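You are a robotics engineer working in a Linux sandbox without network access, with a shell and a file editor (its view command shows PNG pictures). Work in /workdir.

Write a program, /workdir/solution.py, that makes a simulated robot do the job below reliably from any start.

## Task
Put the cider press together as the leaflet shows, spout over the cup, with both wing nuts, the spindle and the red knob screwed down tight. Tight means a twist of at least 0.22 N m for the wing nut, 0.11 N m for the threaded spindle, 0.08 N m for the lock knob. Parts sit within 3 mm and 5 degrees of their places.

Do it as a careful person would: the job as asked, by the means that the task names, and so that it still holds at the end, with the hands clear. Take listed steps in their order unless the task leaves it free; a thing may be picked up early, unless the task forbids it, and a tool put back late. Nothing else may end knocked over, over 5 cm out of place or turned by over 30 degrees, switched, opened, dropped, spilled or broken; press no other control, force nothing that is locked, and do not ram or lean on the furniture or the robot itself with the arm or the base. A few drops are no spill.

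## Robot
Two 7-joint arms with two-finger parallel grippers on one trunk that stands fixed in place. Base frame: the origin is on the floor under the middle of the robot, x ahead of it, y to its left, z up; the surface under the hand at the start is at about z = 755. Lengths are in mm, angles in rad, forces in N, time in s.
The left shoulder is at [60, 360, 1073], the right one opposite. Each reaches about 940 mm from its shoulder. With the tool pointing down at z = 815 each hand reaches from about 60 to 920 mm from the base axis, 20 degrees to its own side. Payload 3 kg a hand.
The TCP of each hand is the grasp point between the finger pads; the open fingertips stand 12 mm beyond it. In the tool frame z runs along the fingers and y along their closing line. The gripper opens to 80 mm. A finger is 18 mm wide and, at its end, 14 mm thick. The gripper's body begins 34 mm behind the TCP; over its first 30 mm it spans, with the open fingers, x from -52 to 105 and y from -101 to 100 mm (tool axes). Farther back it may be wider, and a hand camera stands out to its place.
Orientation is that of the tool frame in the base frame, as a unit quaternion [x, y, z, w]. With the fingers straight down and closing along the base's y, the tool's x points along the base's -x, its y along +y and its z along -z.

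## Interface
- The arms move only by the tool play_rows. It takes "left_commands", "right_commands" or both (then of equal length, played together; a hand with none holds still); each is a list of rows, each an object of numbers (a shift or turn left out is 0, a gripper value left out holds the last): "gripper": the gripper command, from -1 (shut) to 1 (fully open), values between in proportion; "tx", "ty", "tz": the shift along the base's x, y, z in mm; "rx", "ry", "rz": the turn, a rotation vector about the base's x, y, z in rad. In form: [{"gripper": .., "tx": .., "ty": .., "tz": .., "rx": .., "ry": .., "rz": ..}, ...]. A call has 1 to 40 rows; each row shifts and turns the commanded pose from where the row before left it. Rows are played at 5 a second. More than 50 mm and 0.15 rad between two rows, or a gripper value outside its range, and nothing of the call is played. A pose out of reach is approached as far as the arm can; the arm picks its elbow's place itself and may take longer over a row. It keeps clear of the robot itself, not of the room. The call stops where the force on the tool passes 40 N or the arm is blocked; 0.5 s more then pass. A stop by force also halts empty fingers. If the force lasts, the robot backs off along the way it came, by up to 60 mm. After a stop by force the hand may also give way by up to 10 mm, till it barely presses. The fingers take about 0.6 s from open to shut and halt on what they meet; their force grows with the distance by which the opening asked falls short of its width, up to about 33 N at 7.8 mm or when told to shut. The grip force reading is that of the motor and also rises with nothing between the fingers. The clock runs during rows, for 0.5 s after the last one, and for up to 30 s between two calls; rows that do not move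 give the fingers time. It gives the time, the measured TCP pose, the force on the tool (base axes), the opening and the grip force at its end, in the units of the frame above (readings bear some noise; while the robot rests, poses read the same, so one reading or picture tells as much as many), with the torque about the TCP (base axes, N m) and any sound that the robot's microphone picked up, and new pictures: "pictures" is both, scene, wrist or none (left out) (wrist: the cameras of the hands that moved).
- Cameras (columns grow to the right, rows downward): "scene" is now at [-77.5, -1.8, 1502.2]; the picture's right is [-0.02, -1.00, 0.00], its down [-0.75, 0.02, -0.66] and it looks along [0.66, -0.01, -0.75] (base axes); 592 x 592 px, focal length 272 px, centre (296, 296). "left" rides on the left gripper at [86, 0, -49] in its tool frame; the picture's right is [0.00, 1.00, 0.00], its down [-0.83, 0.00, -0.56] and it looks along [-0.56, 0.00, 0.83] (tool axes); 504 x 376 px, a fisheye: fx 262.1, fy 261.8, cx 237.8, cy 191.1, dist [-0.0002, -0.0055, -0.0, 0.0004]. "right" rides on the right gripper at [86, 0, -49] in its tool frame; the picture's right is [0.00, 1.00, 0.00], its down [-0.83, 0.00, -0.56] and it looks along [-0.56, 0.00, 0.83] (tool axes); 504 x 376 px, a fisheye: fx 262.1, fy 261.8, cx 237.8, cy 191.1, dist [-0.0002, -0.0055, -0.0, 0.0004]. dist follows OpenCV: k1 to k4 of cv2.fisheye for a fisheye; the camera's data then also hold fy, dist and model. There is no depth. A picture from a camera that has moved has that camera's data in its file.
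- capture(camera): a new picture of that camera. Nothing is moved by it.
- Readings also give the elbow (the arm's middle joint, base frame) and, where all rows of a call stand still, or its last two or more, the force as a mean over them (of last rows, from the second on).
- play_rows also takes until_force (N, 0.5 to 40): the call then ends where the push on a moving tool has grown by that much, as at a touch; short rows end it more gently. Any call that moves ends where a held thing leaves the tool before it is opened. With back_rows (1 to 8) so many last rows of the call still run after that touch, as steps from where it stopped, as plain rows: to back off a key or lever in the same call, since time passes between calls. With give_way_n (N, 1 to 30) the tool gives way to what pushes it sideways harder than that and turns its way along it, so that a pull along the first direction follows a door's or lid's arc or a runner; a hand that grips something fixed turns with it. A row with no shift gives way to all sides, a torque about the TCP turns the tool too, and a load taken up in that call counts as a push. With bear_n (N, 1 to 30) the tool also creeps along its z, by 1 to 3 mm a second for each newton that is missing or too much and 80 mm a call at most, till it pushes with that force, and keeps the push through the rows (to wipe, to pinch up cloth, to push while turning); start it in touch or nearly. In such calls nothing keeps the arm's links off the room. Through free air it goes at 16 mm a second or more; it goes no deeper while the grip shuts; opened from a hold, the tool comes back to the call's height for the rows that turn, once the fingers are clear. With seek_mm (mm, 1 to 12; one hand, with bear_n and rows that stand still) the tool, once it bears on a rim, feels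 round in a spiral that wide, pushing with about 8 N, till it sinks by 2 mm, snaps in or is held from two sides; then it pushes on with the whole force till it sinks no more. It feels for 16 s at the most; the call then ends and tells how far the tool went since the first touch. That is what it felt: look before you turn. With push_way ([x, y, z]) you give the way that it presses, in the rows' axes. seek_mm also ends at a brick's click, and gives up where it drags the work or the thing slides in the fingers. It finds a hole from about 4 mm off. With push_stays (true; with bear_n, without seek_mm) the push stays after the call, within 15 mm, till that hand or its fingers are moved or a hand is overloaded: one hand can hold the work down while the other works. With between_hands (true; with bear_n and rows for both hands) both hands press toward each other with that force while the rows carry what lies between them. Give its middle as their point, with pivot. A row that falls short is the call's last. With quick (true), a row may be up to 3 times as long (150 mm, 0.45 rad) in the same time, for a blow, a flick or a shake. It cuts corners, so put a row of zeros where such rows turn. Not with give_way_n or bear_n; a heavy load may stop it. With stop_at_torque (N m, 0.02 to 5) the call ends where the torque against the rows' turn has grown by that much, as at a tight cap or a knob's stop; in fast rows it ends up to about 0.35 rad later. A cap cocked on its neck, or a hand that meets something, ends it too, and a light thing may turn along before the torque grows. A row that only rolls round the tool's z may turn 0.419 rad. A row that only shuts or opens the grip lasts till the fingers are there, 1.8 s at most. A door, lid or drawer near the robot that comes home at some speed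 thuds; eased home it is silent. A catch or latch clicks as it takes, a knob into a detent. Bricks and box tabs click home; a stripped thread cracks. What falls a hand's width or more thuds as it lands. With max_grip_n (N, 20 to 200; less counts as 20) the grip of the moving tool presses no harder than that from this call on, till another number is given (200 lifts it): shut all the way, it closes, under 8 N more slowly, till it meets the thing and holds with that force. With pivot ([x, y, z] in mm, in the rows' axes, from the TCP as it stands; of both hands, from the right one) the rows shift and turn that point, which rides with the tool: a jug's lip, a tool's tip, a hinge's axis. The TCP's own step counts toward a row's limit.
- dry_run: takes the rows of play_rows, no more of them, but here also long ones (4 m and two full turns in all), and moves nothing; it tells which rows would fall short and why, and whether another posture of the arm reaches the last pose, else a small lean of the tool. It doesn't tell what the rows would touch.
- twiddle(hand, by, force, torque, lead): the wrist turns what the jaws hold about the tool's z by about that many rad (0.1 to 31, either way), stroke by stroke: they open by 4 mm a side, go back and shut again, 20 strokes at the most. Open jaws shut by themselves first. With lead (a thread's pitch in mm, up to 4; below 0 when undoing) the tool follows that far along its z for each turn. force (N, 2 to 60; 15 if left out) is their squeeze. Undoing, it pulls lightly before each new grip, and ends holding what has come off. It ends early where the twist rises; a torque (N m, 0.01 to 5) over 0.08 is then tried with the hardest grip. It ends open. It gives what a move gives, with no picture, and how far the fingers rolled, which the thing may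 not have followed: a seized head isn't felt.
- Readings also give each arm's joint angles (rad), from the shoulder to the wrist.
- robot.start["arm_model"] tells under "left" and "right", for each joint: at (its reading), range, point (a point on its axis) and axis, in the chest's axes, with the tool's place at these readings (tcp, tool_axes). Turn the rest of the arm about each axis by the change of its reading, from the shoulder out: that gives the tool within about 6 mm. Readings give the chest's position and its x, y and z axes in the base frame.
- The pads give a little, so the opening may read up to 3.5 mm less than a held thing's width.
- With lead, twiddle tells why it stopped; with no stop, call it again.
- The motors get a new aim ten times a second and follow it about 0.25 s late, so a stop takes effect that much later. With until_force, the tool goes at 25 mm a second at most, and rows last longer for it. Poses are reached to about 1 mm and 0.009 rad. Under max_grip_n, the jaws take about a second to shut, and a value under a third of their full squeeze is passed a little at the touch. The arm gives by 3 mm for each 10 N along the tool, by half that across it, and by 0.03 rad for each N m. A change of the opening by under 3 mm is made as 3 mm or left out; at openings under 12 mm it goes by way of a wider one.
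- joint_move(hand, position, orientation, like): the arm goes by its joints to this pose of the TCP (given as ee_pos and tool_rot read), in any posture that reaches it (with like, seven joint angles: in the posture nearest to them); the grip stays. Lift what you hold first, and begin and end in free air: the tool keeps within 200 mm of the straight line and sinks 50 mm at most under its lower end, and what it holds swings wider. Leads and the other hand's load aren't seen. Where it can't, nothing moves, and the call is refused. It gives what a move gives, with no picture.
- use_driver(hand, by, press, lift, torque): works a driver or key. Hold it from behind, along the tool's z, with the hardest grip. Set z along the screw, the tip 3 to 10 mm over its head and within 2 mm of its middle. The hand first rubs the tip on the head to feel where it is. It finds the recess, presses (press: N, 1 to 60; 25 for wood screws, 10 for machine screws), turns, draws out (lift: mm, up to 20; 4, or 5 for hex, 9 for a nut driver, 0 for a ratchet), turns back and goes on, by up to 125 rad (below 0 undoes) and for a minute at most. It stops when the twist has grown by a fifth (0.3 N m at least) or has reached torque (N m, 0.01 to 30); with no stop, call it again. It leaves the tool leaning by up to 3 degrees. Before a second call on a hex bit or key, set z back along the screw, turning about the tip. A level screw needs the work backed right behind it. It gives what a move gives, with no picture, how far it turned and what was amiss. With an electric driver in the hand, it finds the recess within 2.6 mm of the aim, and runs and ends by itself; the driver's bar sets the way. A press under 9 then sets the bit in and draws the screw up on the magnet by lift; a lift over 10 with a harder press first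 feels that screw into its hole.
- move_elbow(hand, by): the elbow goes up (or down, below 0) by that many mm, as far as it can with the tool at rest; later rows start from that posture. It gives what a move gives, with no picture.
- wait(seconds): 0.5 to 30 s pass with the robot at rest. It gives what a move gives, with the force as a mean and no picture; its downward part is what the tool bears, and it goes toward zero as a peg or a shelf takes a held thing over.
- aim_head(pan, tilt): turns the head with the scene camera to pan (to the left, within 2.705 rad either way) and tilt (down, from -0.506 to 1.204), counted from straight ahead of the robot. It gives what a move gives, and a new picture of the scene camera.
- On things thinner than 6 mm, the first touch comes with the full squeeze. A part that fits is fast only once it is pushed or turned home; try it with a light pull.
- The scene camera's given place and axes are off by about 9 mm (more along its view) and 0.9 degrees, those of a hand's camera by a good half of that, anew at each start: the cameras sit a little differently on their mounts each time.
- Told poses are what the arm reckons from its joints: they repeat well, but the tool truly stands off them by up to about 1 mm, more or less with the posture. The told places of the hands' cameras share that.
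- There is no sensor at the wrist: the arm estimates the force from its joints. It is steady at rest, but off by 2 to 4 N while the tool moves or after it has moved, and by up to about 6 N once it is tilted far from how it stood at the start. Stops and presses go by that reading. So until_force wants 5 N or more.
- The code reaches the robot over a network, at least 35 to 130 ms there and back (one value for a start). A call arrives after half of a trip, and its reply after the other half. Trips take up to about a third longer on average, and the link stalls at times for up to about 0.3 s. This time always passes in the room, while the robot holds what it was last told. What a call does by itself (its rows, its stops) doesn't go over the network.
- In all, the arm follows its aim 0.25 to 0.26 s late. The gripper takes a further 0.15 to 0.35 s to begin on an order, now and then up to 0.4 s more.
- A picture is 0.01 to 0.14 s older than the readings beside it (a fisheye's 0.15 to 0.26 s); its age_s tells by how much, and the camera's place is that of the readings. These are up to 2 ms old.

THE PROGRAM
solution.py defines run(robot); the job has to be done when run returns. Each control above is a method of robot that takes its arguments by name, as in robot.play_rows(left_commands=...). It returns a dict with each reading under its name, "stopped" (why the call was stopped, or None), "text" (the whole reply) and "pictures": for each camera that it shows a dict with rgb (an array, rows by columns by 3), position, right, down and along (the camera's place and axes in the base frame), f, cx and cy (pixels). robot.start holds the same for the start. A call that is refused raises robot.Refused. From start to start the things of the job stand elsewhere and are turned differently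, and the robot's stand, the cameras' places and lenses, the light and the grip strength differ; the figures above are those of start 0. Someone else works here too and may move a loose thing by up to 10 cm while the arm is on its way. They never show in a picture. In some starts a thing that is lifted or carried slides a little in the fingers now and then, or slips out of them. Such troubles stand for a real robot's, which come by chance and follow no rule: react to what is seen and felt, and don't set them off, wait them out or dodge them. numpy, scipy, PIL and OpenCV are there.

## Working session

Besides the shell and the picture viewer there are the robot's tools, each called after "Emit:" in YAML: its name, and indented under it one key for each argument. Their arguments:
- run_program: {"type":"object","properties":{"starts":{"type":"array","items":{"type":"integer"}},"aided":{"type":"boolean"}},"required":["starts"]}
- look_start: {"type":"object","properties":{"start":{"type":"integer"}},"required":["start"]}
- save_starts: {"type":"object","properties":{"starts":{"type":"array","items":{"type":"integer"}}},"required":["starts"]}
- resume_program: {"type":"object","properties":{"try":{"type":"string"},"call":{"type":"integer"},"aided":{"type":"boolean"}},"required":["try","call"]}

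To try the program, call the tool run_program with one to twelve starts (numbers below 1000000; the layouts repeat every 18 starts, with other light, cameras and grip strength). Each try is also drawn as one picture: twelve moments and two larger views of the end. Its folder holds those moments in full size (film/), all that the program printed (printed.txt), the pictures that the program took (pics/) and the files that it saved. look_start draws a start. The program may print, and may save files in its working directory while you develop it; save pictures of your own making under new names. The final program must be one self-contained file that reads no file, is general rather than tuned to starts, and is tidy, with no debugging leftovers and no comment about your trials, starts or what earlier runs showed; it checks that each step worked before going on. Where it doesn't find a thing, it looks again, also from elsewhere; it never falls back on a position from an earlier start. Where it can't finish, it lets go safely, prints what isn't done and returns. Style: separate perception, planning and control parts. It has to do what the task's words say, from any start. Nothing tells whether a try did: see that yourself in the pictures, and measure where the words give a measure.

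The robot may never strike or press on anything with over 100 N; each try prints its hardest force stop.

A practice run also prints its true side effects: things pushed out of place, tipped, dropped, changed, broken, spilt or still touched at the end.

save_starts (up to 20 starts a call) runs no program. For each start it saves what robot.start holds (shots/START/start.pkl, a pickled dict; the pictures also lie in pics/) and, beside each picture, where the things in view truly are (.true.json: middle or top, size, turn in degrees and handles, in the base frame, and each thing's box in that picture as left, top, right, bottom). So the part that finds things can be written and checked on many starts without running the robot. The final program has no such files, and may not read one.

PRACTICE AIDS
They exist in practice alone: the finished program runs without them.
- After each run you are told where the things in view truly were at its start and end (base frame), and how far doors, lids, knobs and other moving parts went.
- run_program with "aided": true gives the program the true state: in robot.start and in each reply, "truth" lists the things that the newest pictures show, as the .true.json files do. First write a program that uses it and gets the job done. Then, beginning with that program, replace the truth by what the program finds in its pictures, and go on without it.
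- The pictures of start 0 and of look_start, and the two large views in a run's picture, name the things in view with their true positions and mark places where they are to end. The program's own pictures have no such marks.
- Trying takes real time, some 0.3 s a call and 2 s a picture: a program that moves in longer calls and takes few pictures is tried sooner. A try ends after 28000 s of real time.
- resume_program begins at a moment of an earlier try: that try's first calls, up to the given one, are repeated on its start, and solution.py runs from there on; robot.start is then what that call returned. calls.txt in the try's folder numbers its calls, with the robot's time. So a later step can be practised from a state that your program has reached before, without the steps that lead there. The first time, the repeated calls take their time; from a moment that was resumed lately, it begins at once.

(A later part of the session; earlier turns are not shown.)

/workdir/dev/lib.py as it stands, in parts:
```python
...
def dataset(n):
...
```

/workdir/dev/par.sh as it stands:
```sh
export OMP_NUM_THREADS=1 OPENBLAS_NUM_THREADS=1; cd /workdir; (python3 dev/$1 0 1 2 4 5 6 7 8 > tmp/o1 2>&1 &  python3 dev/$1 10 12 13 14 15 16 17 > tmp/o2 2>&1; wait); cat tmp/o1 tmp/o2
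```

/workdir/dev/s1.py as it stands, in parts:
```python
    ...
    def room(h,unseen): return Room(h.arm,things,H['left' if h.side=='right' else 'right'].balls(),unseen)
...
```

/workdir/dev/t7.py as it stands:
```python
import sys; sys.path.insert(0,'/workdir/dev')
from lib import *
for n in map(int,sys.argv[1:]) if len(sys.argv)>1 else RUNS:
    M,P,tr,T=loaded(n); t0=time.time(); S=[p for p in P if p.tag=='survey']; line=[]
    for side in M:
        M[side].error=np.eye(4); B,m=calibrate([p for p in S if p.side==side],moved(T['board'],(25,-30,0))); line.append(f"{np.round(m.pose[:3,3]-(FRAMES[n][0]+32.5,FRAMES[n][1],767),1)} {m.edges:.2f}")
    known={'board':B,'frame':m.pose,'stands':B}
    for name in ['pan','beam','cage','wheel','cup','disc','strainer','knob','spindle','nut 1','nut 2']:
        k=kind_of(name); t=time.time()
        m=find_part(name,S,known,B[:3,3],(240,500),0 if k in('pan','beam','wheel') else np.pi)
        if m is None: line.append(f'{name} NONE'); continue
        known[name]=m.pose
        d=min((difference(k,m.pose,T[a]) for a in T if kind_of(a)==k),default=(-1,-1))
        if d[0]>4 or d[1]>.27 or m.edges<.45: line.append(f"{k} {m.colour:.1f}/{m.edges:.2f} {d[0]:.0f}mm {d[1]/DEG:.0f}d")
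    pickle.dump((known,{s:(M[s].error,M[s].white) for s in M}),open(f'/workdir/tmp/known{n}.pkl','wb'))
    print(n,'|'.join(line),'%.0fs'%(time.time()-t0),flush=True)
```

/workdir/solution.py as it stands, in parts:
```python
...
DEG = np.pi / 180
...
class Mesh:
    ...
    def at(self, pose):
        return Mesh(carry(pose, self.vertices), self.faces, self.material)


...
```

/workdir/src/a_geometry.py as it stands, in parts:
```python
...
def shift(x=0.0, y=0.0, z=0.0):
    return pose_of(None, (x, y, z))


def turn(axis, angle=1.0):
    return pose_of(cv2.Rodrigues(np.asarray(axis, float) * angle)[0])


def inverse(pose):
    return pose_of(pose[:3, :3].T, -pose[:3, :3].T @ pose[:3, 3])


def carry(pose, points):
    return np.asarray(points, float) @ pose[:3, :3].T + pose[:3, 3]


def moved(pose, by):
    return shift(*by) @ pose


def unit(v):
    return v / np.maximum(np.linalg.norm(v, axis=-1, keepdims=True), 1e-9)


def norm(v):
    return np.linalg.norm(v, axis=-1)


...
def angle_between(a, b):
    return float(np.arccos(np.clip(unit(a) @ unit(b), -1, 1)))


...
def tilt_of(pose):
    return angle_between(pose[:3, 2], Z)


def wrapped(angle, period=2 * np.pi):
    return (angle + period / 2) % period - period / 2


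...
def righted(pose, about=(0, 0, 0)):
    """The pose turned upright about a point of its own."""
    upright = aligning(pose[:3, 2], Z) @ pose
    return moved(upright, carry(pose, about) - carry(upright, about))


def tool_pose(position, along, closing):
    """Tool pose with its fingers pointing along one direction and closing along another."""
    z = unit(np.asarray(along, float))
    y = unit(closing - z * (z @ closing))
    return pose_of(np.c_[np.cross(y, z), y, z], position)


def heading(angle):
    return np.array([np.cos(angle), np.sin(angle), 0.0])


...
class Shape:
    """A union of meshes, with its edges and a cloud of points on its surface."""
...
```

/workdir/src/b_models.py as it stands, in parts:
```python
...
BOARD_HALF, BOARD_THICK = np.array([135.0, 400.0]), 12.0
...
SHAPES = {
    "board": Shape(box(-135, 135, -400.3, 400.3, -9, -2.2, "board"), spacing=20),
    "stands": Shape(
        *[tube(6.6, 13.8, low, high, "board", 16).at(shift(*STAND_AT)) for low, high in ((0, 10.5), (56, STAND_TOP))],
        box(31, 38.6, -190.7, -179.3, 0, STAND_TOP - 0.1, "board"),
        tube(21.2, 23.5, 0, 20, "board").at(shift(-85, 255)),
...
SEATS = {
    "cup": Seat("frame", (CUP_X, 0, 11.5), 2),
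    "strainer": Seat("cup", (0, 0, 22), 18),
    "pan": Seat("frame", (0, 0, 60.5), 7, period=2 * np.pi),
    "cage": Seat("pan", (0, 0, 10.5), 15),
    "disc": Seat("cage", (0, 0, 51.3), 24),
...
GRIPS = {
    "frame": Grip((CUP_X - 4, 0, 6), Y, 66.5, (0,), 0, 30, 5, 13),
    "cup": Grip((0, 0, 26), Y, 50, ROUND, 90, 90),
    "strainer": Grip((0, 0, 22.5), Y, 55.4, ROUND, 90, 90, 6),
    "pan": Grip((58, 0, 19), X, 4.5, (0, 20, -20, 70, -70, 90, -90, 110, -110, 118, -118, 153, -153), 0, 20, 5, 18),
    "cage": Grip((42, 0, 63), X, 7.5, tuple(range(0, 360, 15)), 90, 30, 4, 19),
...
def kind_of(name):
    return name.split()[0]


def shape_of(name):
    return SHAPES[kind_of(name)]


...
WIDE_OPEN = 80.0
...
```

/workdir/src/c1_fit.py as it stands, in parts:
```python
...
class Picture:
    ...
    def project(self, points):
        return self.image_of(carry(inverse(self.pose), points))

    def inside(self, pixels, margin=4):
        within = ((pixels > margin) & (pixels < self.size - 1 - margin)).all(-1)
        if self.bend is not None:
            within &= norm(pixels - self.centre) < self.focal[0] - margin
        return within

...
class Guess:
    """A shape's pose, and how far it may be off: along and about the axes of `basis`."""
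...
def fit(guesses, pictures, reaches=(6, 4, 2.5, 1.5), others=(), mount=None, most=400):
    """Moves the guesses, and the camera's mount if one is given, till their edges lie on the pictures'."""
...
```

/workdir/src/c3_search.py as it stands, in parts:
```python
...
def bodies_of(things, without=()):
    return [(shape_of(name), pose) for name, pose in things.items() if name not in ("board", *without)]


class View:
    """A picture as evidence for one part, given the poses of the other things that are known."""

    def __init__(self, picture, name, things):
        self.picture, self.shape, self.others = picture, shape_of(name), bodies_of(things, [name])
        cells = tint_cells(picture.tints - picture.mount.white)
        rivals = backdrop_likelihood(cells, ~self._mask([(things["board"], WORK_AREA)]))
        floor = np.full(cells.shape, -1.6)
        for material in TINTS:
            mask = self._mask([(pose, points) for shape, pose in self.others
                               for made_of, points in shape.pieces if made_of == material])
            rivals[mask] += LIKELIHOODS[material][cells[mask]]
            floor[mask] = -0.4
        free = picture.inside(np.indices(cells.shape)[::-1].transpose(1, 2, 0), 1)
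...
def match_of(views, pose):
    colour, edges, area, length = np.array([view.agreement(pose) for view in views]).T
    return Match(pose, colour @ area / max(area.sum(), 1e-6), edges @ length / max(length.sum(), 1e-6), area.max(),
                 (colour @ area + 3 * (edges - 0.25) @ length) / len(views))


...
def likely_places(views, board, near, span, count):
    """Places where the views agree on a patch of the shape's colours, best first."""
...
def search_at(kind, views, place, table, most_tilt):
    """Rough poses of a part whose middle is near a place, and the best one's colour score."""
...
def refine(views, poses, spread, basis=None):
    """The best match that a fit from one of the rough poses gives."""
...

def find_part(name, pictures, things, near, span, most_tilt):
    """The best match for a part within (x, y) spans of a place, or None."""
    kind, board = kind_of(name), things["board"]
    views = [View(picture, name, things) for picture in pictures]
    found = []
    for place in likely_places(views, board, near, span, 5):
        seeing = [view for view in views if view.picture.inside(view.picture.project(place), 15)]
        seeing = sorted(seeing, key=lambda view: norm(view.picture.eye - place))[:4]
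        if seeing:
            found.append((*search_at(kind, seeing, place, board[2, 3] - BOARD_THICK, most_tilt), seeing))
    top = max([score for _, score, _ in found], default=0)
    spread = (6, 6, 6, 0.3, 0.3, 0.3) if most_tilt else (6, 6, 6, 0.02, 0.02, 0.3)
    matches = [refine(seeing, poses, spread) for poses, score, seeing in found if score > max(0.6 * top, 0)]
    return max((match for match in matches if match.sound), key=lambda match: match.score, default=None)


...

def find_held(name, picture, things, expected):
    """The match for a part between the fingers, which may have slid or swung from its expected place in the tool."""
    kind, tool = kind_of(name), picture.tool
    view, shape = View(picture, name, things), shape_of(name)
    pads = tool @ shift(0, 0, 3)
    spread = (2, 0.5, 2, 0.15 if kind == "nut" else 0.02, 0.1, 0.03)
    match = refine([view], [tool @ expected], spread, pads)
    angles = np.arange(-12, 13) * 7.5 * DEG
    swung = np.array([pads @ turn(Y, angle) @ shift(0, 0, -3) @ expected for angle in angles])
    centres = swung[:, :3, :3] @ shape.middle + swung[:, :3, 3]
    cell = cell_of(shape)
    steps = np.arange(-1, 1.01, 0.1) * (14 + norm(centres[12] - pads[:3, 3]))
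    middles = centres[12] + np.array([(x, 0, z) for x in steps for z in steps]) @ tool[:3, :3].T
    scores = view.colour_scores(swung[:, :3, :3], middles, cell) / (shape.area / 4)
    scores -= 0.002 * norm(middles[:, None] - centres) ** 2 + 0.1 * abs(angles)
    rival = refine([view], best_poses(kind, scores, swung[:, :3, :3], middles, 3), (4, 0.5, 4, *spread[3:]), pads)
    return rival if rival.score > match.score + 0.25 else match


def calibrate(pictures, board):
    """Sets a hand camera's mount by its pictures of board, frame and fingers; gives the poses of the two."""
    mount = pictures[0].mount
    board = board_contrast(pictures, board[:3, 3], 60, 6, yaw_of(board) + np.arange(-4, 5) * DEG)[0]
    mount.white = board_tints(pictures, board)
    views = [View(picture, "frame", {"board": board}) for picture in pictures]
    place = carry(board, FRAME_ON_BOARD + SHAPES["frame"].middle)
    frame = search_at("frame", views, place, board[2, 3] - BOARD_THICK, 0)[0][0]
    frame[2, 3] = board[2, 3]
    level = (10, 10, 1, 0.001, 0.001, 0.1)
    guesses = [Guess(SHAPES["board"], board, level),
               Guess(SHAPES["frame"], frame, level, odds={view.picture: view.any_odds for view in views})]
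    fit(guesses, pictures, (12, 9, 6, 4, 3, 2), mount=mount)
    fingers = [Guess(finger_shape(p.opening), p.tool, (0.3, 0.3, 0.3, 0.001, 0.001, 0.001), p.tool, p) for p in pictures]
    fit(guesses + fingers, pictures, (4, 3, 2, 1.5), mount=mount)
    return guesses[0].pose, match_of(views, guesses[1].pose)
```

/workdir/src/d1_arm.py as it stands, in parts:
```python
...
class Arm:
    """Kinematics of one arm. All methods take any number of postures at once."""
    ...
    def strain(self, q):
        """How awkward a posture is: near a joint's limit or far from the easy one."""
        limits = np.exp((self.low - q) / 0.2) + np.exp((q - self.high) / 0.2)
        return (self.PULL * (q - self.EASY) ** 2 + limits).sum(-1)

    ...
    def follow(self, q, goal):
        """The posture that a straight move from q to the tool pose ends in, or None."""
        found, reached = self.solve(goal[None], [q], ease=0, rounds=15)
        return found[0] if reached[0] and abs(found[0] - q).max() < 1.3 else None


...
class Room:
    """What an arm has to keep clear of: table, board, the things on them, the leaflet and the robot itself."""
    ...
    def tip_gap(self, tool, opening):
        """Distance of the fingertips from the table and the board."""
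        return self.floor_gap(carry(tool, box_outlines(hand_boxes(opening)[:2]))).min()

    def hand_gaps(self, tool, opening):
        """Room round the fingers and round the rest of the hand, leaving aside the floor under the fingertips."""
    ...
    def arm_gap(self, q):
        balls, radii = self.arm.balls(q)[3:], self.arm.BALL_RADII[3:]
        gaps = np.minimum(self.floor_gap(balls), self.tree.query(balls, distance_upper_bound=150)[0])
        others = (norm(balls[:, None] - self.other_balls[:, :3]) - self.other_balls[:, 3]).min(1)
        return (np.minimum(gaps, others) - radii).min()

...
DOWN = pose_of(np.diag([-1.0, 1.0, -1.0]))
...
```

View /workdir/tmp/a.png

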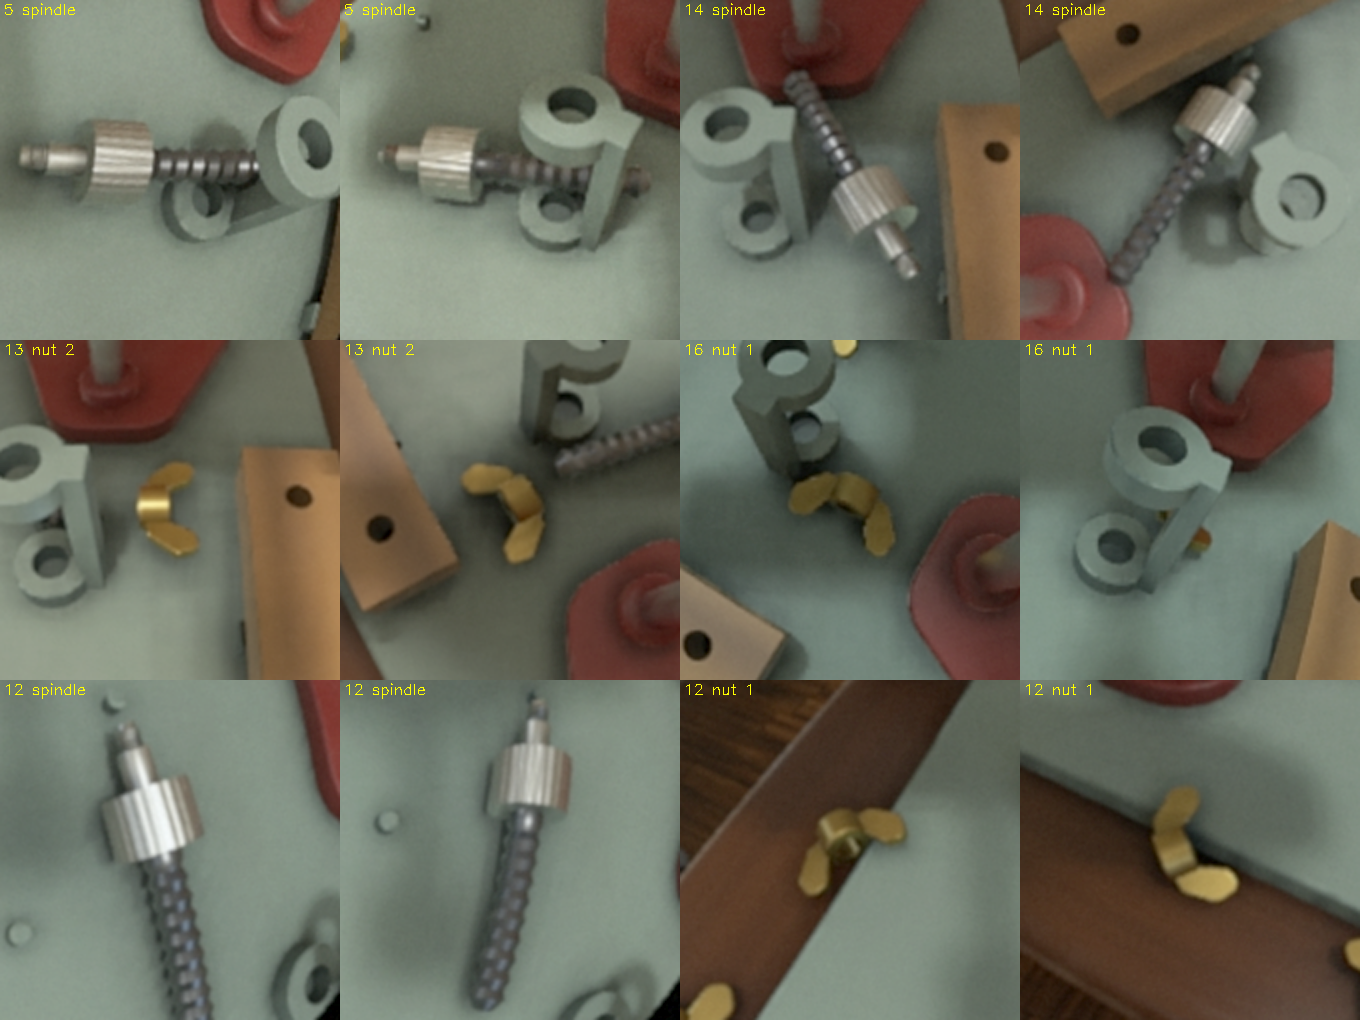

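```bash
cd /workdir && cat > src/d2_grasp.py <<'E'


# ======================================================================================
# Planning: grasps, and where and how a held part is set down
# ======================================================================================

APPROACH, HOVER, RETREAT = 70.0, 24.0, 55.0
TIGHT_PLAY = 5.5


@dataclass
class Grasp:
    """A way to take a part; grasps with the same `style` hold it alike."""
    tool: np.ndarray
    held: np.ndarray  # the part's pose in the tool frame once the fingers have shut
    width: float
    opening: float
    cost: float
    style: tuple
    posture: np.ndarray = None  # at the beginning of the approach
    way_out: list = None


@dataclass
class Setting:
    """A way to set a held part down."""
    part: np.ndarray
    posture: np.ndarray  # while the part hovers over its place
    cost: float


def pinched(shape, in_tool, opening, depth=11.5):
    """The points of a shape that lie between the pads, in the tool frame."""
    points = carry(in_tool, shape.cloud)
    x, y, z = points.T
    return points[(abs(x) < 9) & (abs(y) < opening / 2) & (z > -6) & (z < depth)]


def width_of(points):
    return np.ptp(points[:, 1]) if len(points) else 0.0


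def crowding(room, tools, opening):
    """The cost of the room that is left round the fingers and round the hand, at the worst of these poses."""
    cost = 0
    for tool in tools:
        fingers, hand = room.hand_gaps(tool, opening)
        if fingers < 1.0 or hand < 4:
            return np.inf
        cost = max(cost, 5 / fingers + 20 / hand)
    return cost


def off_the_floor(room, tool, opening):
    return moved(tool, max(0.3 - room.tip_gap(tool, opening), 0) * Z)


def proper_grasps(room, name, pose, slants=(0,)):
    """The grasps that the part's grip allows as it lies; a slant (in degrees) tips the closing axis."""
    grip, shape, up = GRIPS[kind_of(name)], shape_of(name), pose[2, :3]
    level = wrapped(np.arctan2(up[1], up[0]) + np.pi / 2 - np.arctan2(grip.closing[1], grip.closing[0]), np.pi)
    level = np.clip(level, -grip.give * DEG, grip.give * DEG) if norm(up[:2]) > 0.1 else 0.0
    leans, opening = range(-grip.most_lean, grip.most_lean + 1, 10), grip.width + grip.play
    for spin, lean, flip, slant in itertools.product(grip.spins, leans, (0, 1), slants):
        pads = pose @ turn(Z, spin * DEG + level) @ tool_pose(grip.contact, -Z, grip.closing)
        pads = pads @ turn(Y, lean * DEG) @ turn(Z, flip * np.pi)
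        tool = pads @ turn(X, slant * DEG) @ shift(0, 0, -grip.inset)
        if abs(pads[2, 1]) > 0.2 or tool[2, 2] > -0.55:
            continue
        raised = off_the_floor(room, tool, opening)
        rise = raised[2, 3] - tool[2, 3]
        held = inverse(moved(pads, rise * Z) @ shift(0, 0, -grip.inset)) @ pose
        firm, edge = (width_of(pinched(shape, held, opening, depth)) for depth in (9, 11.8))
        if abs(edge - grip.width) < 3.5 and rise < 6:
            cost = 3 * (edge - firm > 1.5) + 0.3 * rise + 6 * abs(tool[2, 1]) + 3 * (1 + tool[2, 2])
            style = (lean, flip, spin if kind_of(name) == "pan" else 0)
            yield Grasp(raised, held, edge, opening, cost + 0.8 * abs(lean) / grip.most_lean, style)


def any_grasps(room, name, pose):
    """Pinches from above that can carry a part in whatever attitude it lies."""
    shape = shape_of(name)
    middle = carry(pose, shape.points.mean(0))
    middle[2] = max(middle[2], carry(pose, shape.hull)[:, 2].max() - 28)
    aside = np.array([0, 0.15, -0.15, 0.4, -0.4]) * shape.radius
    for yaw, offset, lean, slant in itertools.product(range(0, 360, 15), aside, (0, 15, -15, 30, -30), (0, 12, -12)):
        tool = shift(*middle) @ turn(Z, yaw * DEG) @ DOWN @ shift(offset)
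        tool = tool @ turn(X, slant * DEG) @ turn(Y, lean * DEG) @ shift(0, 0, -4)
        points = pinched(shape, inverse(tool) @ pose, 4 * shape.radius)
        width = width_of(points)
        if not 2 < width < WIDE_OPEN - TIGHT_PLAY:
            continue
        opening = min(width + 11, WIDE_OPEN)
        tool = off_the_floor(room, tool @ shift(0, points[:, 1].min() + width / 2), opening)
        points = pinched(shape, inverse(tool) @ pose, opening, 10)
        if abs(width_of(points) - width) < 1.5:
            sides = [points[abs(points[:, 1] - end) < 1.2] for end in (points[:, 1].min(), points[:, 1].max())]
            skew = angle_between(sides[1].mean(0) - sides[0].mean(0), Y)
            if skew < 0.35:
                cost = 10 * skew + 0.15 * abs(offset) + 0.04 * abs(lean) + 0.1 * abs(slant)
                cost += sum(4 / (1 + norm(np.ptp(side, axis=0)) / 4) for side in sides)
                yield Grasp(tool, inverse(tool) @ pose, width, opening, cost, (yaw, offset, lean, slant))


def ways_out(room, name, pose):
    """Shifts that take a part from its place into free air, those that rub least on other things first."""
    points = carry(pose, shape_of(name).cloud)
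    lift = np.clip(room.floor + 85 - points[:, 2].min(), 55, 90)
    ways = [[lift * Z], [lift * pose[:3, 2] * np.sign(pose[2, 2]), 20 * Z]][:1 + (abs(pose[2, 2]) > 0.8)]
    ways += [[8 * Z, length * heading(yaw), lift * Z] for length in (20, 50) for yaw in np.arange(12) * 30 * DEG]

    def rubbing(way):
        starts = np.cumsum([np.zeros(3), *way], axis=0)
        passed = [start + share * step for start, step in zip(starts, way)
                  for share in np.linspace(0, 1, int(norm(step) / 4) + 1)]
        gaps = room.tree.query(np.concatenate([points[::3] + by for by in passed]), distance_upper_bound=3)[0]
        return (gaps < 2.2).sum() / len(points[::3]) + 0.001 * norm(np.array(way)).sum() + 0.03 * len(way)

    return sorted(ways, key=rubbing)[:4]


def clear_way_out(room, posture, tool, opening, ways):
    """The first of the ways along which the arm can go from a grasp; or None."""
    for way in ways:
        q, pose = posture, tool
        for step in way:
            passed = [moved(pose, share * step) for share in (0.3, 0.6, 1)]
            pose = passed[-1]
            q = room.arm.follow(q, pose) if np.isfinite(crowding(room, passed, opening)) else None
            if q is None or room.arm_gap(q) < 10:
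                break
        else:
            return way
    return None


def best_grasp(room, emptied, posture, grasps, ways, onward_cost, bound=np.inf):
    """The cheapest grasp under `bound`, counting what it costs to go on with it; or None.

    The part stands in `room`; `emptied` is the same room without it.
    """
    arm = room.arm
    grasps = [g for g in grasps if any(np.isfinite(crowding(room, [g.tool], opening))
                                       for opening in (g.opening, g.width + TIGHT_PLAY))]
    postures, strains = arm.postures([grasp.tool @ shift(0, 0, -APPROACH) for grasp in grasps], posture)
    costs = strains + [grasp.cost for grasp in grasps]
    best, onward = None, {}
    for k in np.argsort(costs):
        grasp = grasps[k]
        if costs[k] + onward.get(grasp.style, 0) + 1.0 >= bound:
            continue
        passed = [grasp.tool @ shift(0, 0, -back) for back in (0, 20, 45, APPROACH)]
        cost, opening = min((costs[k] + cramp + crowding(room, passed, opening), opening)
                            for opening, cramp in ((grasp.opening, 0), (grasp.width + TIGHT_PLAY, 0.7)))
        down = arm.follow(postures[k], grasp.tool) if cost < bound else None
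        if down is None or min(room.arm_gap(postures[k]), room.arm_gap(down)) < 10:
            continue
        way = clear_way_out(emptied, down, grasp.tool, grasp.width, ways)
        if way is None:
            continue
        if grasp.style not in onward:
            onward[grasp.style] = onward_cost(grasp)
        cost += onward[grasp.style] + 0.5 * arm.strain(down) + 3 * (way is not ways[0])
        if cost < bound:
            best, bound = replace(grasp, opening=opening, cost=cost, posture=postures[k], way_out=way), cost
    return best


def seat_of(name, things):
    """The pose in which a part is let go, before any thread draws it down."""
    seat = SEATS[name]
    return things[seat.host] @ shift(*seat.place) @ shift(0, 0, seat.travel)


def seat_poses(name, things):
    return [seat_of(name, things) @ turn(Z, yaw) for yaw in np.arange(0, 6.28, SEATS[name].period or 15 * DEG)]


def best_setting(room, poses, in_tool, opening, rise, posture=None):
    """The cheapest way to lower a held part into one of the poses from `rise` above it; or None."""
    arm = room.arm
    tools = [pose @ inverse(in_tool) for pose in poses]
    postures, costs = arm.postures([moved(tool, rise * Z) for tool in tools], posture)
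    costs += [4 * max(-tool[2, 0], 0) for tool in tools]  # a low camera sees little of the place
    best = None
    for k in np.argsort(costs):
        tool, bound = tools[k], best.cost if best else np.inf
        if costs[k] + 0.5 >= bound:
            break
        passed = [moved(tool, up * Z) for up in (0, rise / 2, rise)] + [tool @ shift(0, 0, -RETREAT)]
        cost = costs[k] + crowding(room, passed, opening)
        down = arm.follow(postures[k], tool) if cost < bound else None
        away = None if down is None else arm.follow(down, passed[-1])
        if away is not None and min(room.arm_gap(q) for q in (postures[k], down, away)) > 10:
            best = Setting(poses[k], postures[k], cost)
    return best


def resting_poses(room, name, pose, board, shoulders, count=6):
    """Poses, on free spots of the board that both arms reach well, for a part in its present attitude."""
    shape = shape_of(name)
    spots = carry(board, [(x, y, 0) for x in range(-100, 101, 20) for y in range(-360, 361, 20)])
    free = cKDTree(room.cloud[:, :2]).query(spots[:, :2])[0] - shape.radius
    stretch = np.max([norm(spots - shoulder) for shoulder in shoulders], axis=0)
    poses = []
    for spot in spots[np.argsort(0.1 * stretch - np.minimum(free, 45) + 100 * (free < 8))[:count]]:
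        for yaw in np.arange(8) * 45 * DEG:
            turned = turn(Z, yaw) @ pose
            foot = np.r_[carry(turned, shape.middle)[:2], carry(turned, shape.hull)[:, 2].min()]
            poses.append(moved(turned, spot - foot))
    return poses
E
sed -i 's/118, -118, 153, -153), 0, 20, 5, 18)/118, -118, 153, -153), 0, 20, 6, 18)/' src/b_models.py
cat > dev/p1.py <<'E'
import sys; sys.path.insert(0,'/workdir/dev')
from lib import *
for n in map(int,sys.argv[1:]):
    st=pickle.load(open(f'/workdir/shots/{n}/start.pkl','rb')); A={s:Arm(st,s) for s in('left','right')}
    T=pickle.load(open('/workdir/tmp/poses.pkl','rb'))[n]; T=dict(T); T['stands']=T['board']
    if n==5: T['spindle']=T['spindle']@shift(0,0,99.5)@turn(X,np.pi)
    Q={s:A[s].postures(shift(380,520*g,1130)@DOWN)[0][0] for s,g in(('left',1),('right',-1))}
    def balls(s):
        o='left' if s=='right' else 'right'; hand=carry(A[o].tool(Q[o]),[(0,-60,-70),(0,60,-70),(50,0,-50),(0,0,-30)])
        return np.r_[np.c_[A[o].balls(Q[o]),Arm.BALL_RADII],np.c_[hand,np.full(4,75.)]]
    F=T['frame']; sh=min((a.shoulder for a in A.values()),key=lambda s:norm(s-F[:3,3])); d=(sh-F[:3,3])*(1,1,0)
    pull=np.clip(norm(d)-745,0,46) if norm(d)>772 else 0
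    line=[f'{n} pull{pull:.0f}']
    T['frame']=moved(F,pull*unit(d))
    t0=time.time()
    for name in SEATS:
        if name not in T: line.append(name+' missing'); T[name]=T[SEATS[name].host]@shift(*SEATS[name].place); continue
        rest={k:v for k,v in T.items() if k!=name}; t=time.time(); best=None
        for mode in('','slant','relay','any'):
          for s in sorted(A,key=lambda s:norm(A[s].shoulder-T[name][:3,3])):
            r=Room(A[s],T,balls(s)); r2=Room(A[s],rest,balls(s))
            def onward(g):
                if mode in('relay','any'): return 0
                b=best_setting(r2,seat_poses(name,rest),g.held,g.opening,SEATS[name].lead_in+HOVER); return b.cost if b else np.inf
            G=any_grasps(r,name,T[name]) if mode=='any' else proper_grasps(r,name,T[name],(10,-10) if mode=='slant' else (0,))
            g=best_grasp(r,r2,Q[s],G,ways_out(r2,name,T[name]),onward,best[0] if best else np.inf)
            if g: best=(g.cost,s,g)
          if best: break
        if best:
            c,s,g=best
            if c>8.5 or mode or len(g.way_out)>1: line.append(f'{name} {mode} {s[0]}{c:.0f} {np.round(g.style)}{"!" if g.opening-g.width<6 else ""} w{g.width:.0f} out{len(g.way_out)} {time.time()-t:.0f}s')
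        else: line.append(f'{name.upper()} NONE')
        T[name]=T[SEATS[name].host]@shift(*SEATS[name].place)
    print('|'.join(line),'%.0fs'%(time.time()-t0),flush=True)
E
sh dev/par.sh p1.py
```

```text
0 pull0|nut 1 slant l9 [-90   1   0] w41 out1 2s|nut 2 slant r8 [-90   1   0] w41 out1 1s|spindle missing 18s
1 pull0|nut 2 any r10 [60.  0.  0. 12.] w37 out1 2s 17s
2 pull46|beam slant r7 [0 1 0] w36 out1 1s|nut 1  r10 [-70   1   0] w41 out1 0s|nut 2  r10 [-100    1    0]! w40 out1 1s|spindle  r7 [-40   1   0] w26 out3 2s 13s
4 pull0|nut 1 slant r9 [-90   1   0] w41 out1 1s|spindle  r15 [100   0   0] w26 out1 0s 16s
5 pull46|beam slant r10 [20  0  0] w36 out1 0s|spindle  r10 [60  0  0] w26 out3 1s 13s
6 pull0|nut 1 any r14 [ 15.   9. -15.   0.] w30 out1 2s|nut 2 missing|spindle any r20 [165. -20.  30.   0.] w64 out1 5s 21s
7 pull0|spindle  r15 [80  1  0] w26 out1 1s 16s
8 pull0|nut 1  r11 [-50   0   0] w41 out1 1s|spindle any r11 [ 30.   0. -15.   0.] w53 out1 5s 21s
10 pull46|beam any r10 [90.  0.  0. 12.] w39 out1 2s|nut 2 slant l9 [-80   1   0] w41 out1 1s 15s
12 pull0|nut 1 any r10 [0. 9. 0. 0.] w33 out1 2s|nut 2 slant l8 [-80   1   0] w41 out1 1s|spindle  l9 [-60   1   0] w26 out1 1s 16s
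13 pull0|NUT 2 NONE 16s
14 pull0|nut 1  r9 [-100    1    0] w41 out1 1s|nut 2  r10 [-100    1    0] w41 out1 1s|spindle any r12 [330.  -7.  30.   0.] w32 out1 4s 18s
15 pull0 15s
16 pull0|NUT 1 NONE|nut 2  r11 [-110    1    0] w40 out1 0s 16s
17 pull0|spindle any r15 [330.  -7.  30.   0.] w68 out1 4s 21s
```

```bash
cd /workdir && grep -l -i "mixture\|gmm\|GMM\|EM(" dev/*.py; cat dev/t5.py | cut -c1-240; ls tmp/*.pkl
```

```text
dev/mont.py
import sys; sys.path.insert(0,'/workdir/dev')
from lib import *
from collections import defaultdict
S=defaultdict(list); rng=np.random.default_rng(0)
for n in RUNS:
    M,P,tr,T=loaded(n); bodies=[(shape_of(k),v) for k,v in T.items() if k!='board']+[(SHAPES['stands'],T['board'])]
    ref={}
    for p in P:
        b=SHAPES['board']; pts=carry(T['board'],b.points[b.normals[b.point_faces,2]>.9]); uv=p.project(pts); ok=p.inside(uv); ok[ok]=~hidden(pts[ok],p.eye,bodies+p.blockers)
        p.ref=np.median(p.sample(uv[ok][None],p.tints)[0],0); ref.setdefault(p.side,[]).append(p.ref)
    print(n,*[f"{np.mean(r[:4],0)} sd{np.std(r,0)}" for r in ref.values()])
    for p in P:
        r=np.mean(ref[p.side][:4],0)
        for k,pose in T.items():
            sh=shape_of(k); c=carry(pose,sh.middle)
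            if k!='board' and (norm(c-p.eye)>(330 if sh.radius<55 else 480)): continue
            i=rng.permutation(len(sh.points))[:500]; pts=carry(pose,sh.points[i]); nr=sh.normals[sh.point_faces[i]]@pose[:3,:3].T
            uv=p.project(pts); ok=p.inside(uv)&((nr*unit(p.eye-pts)).sum(1)>rng.uniform(.3,1,len(i))); 
            if not ok.any(): continue
            ok[ok]=~hidden(pts[ok]+.2*nr[ok],p.eye,bodies+p.blockers)
            if not ok.any(): continue
            v=p.sample(uv[ok][None],p.tints)[0]-r
            for m in set(sh.materials): S[kind_of(k)+':'+m].append(v[sh.materials[sh.point_faces[i]][ok]==m])
        pts=carry(T['board'],np.c_[rng.uniform(-190,200,500),rng.uniform(-480,480,500),np.full(500,-12)]); loc=carry(inverse(T['board']),pts); uv=p.project(pts); ok=p.inside(uv)&((abs(loc[:,0])>160)|(abs(loc[:,1])>430))
        if ok.any():
            ok[ok]=~hidden(pts[ok],p.eye,bodies+p.blockers)
            if ok.any(): S['table'].append(p.sample(uv[ok][None],p.tints)[0]-r)
S={k:np.concatenate(v) for k,v in S.items()}; pickle.dump(S,open('/workdir/tmp/colours.pkl','wb'))
ims=[]
for k,v in S.items():
    a=np.histogram2d(v[:,2],v[:,0],(120,150),((-2,1.2),(-.3,1.6)))[0][::-1]; b=np.histogram2d(v[:,1],v[:,0],(120,150),((-1.1,.5),(-.3,1.6)))[0][::-1]
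    im=np.vstack([np.sqrt(a/a.max()),np.sqrt(b/b.max())])*255; im=cv2.applyColorMap(im.astype(np.uint8),cv2.COLORMAP_INFERNO); im[:,24]=90; im[45]=90; im[120]=255; im[157]=90; im[:,-1]=255
    ims.append(cv2.resize(im,None,fx=1.3,fy=1.3))
sheet(ims,7,labels=list(S))
tmp/cal.pkl
tmp/colours.pkl
tmp/known0.pkl
tmp/known1.pkl
tmp/known10.pkl
tmp/known12.pkl
tmp/known13.pkl
tmp/known14.pkl
tmp/known15.pkl
tmp/known16.pkl
tmp/known17.pkl
tmp/known2.pkl
tmp/known4.pkl
tmp/known5.pkl
tmp/known6.pkl
tmp/known7.pkl
tmp/known8.pkl
tmp/mount006.pkl
tmp/mount007.pkl
tmp/poses.pkl
tmp/tune.pkl
```

```bash
cd /workdir && python3 - <<'E'
p='src/c3_search.py'; s=open(p).read()
s=s.replace('''    """A picture as evidence for one part, given the poses of the other things that are known."""

    def __init__(self, picture, name, things):
        self.picture, self.shape, self.others = picture, shape_of(name), bodies_of(things, [name])
''','''    """A picture as evidence for one shape, given the other things that are known."""

    def __init__(self, picture, shape, things, without):
        self.picture, self.shape, self.others = picture, shape, bodies_of(things, without)
''')
s=s.replace('''@dataclass
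class Match:''','''def views_of(name, pictures, things):
    return [View(picture, shape_of(name), things, [name]) for picture in pictures]


@dataclass
class Match:''')
a=s.index('def find_part'); b=s.index('def find_held')
s=s[:a]+'''def grounded(shape, pose, board):
    """The pose moved onto the table or the board, if it lies about on one of them."""
    hull = carry(inverse(board) @ pose, shape.hull)
    over_board = (abs(hull[:, :2]) < BOARD_HALF - 2).all(1)
    gap = (hull[:, 2] + BOARD_THICK * ~over_board).min()
    return moved(pose, -gap * Z) if -5 < gap < 2.5 else pose


def find_part(name, pictures, things, near, span):
    """The best match for a part within (x, y) spans of a place, or None. Upright is the likeliest attitude."""
    kind, board = kind_of(name), things["board"]
    table = board[2, 3] - BOARD_THICK
    views = views_of(name, pictures, things)
    found = []
    for place in likely_places(views, board, near, span, 5):
        seeing = [view for view in views if view.picture.inside(view.picture.project(place), 15)]
        seeing = sorted(seeing, key=lambda view: norm(view.picture.eye - place))[:4]
        for most_tilt in (0, np.pi)[:bool(seeing) * (1 if kind in ("frame", "beam") else 2)]:
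            found.append((*search_at(kind, seeing, place, table, most_tilt), seeing, most_tilt))
    top = max([score for _, score, _, _ in found], default=0)
    matches = []
    for poses, score, seeing, most_tilt in found:
        if score > max(0.6 * top, 0):
            match = refine(seeing, poses, (6, 6, 6, 0.3, 0.3, 0.3) if most_tilt else (6, 6, 6, 0.001, 0.001, 0.3))
            if match.sound:
                matches.append(replace(match, score=match.score * (1 if most_tilt else 1.07),
                                       pose=grounded(SHAPES[kind], match.pose, board)))
    return max(matches, key=lambda match: match.score, default=None)


def track(name, pictures, things, spread, at=None):
    """The match that a fit from a thing's known pose gives; `at` is the point of it that matters most."""
    return refine(views_of(name, pictures, things), [things[name]], spread, None if at is None else shift(*at))


def track_press(pictures, things, members, at):
    """The match for the frame with the parts that are on it, as one body; `at` is the place that matters most."""
    frame = things["frame"]
    meshes = [mesh.at(inverse(frame) @ things[name]) for name in members for mesh in shape_of(name).meshes]
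    views = [View(picture, Shape(*meshes, spacing=7), things, members) for picture in pictures]
    level = righted(frame, carry(inverse(frame), at))
    level[2, 3] = things["board"][2, 3]
    guess = Guess(views[0].shape, level, (3, 3, 1, 0.004, 0.004, 0.02), shift(*at),
                  odds={view.picture: view.any_odds for view in views})
    fit([guess], pictures, (8, 5, 3, 2, 1.5), views[0].others, most=700)
    return match_of(views, guess.pose)


'''+s[b:]
s=s.replace("view, shape = View(picture, name, things), shape_of(name)","(view,), shape = views_of(name, [picture], things), shape_of(name)")
s=s.replace('''views = [View(picture, "frame", {"board": board}) for picture in pictures]''','''views = views_of("frame", pictures, {"board": board})''')
open(p,'w').write(s)
E
sed -i "s/(240,500),0 if k in('pan','beam','wheel') else np.pi)/(240,500))/" dev/t7.py
cat > dev/t11.py <<'E'
import sys; sys.path.insert(0,'/workdir/dev')
from lib import *
KEY={'strainer':'strainer','disc':'disc','nut':'nut','spindle':'spindle','knob':'knob'}
for n in map(int,sys.argv[1:]):
    M,P,tr=dataset(n); known,mm=pickle.load(open(f'/workdir/tmp/known{n}.pkl','rb')); line=[]; t0=time.time()
    for s in M: M[s].error,M[s].white=mm[s]
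    C=[p for p in P if p.tag!='survey']; groups=[]
    for p in C:
        aim=p.eye+190*p.pose[:3,2]
        if groups and groups[-1][0].tag==p.tag and len(groups[-1])<2: groups[-1].append(p)
        else: groups.append([p])
    for g in groups:
        kind=[k for k in KEY if k in g[0].tag][0]
        t=min((t for t in tr if t['name']==g[0].tag),key=lambda t:sum(norm(p.project(np.array(t['centre']))-p.centre) for p in g)); c=np.array(t['centre'])
        name=min((k for k in list(known)+['nut 1','nut 2','spindle'] if kind_of(k)==kind),key=lambda k:norm(known[k][:3,3]-c) if k in known else 100)
        m=find_part(name,g,known,c+(15,-10,0),(110,110))
        if m is None: line.append(f'{name} NONE'); continue
        known[name]=m.pose; e=carry(m.pose,shape_of(name).middle)-c; dt=tilt_of(m.pose)/DEG-t['tilt']
        if abs(e).max()>2 or abs(dt)>4 or m.edges<.45: line.append(f"{name}({len(g)}) {m.colour:.1f}/{m.edges:.2f} {np.round(e,1)} {t['tilt']}{dt:+.0f}")
    pickle.dump((known,mm),open(f'/workdir/tmp/close{n}.pkl','wb'))
    print(n,'|'.join(line),'%.0fs'%(time.time()-t0),flush=True)
E
sh dev/par.sh t7.py; sh dev/par.sh t11.py
```

```text
Still running in the background as job /tmp/bash_jobs.1000/16957d3ce257 (pid 4316).
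```

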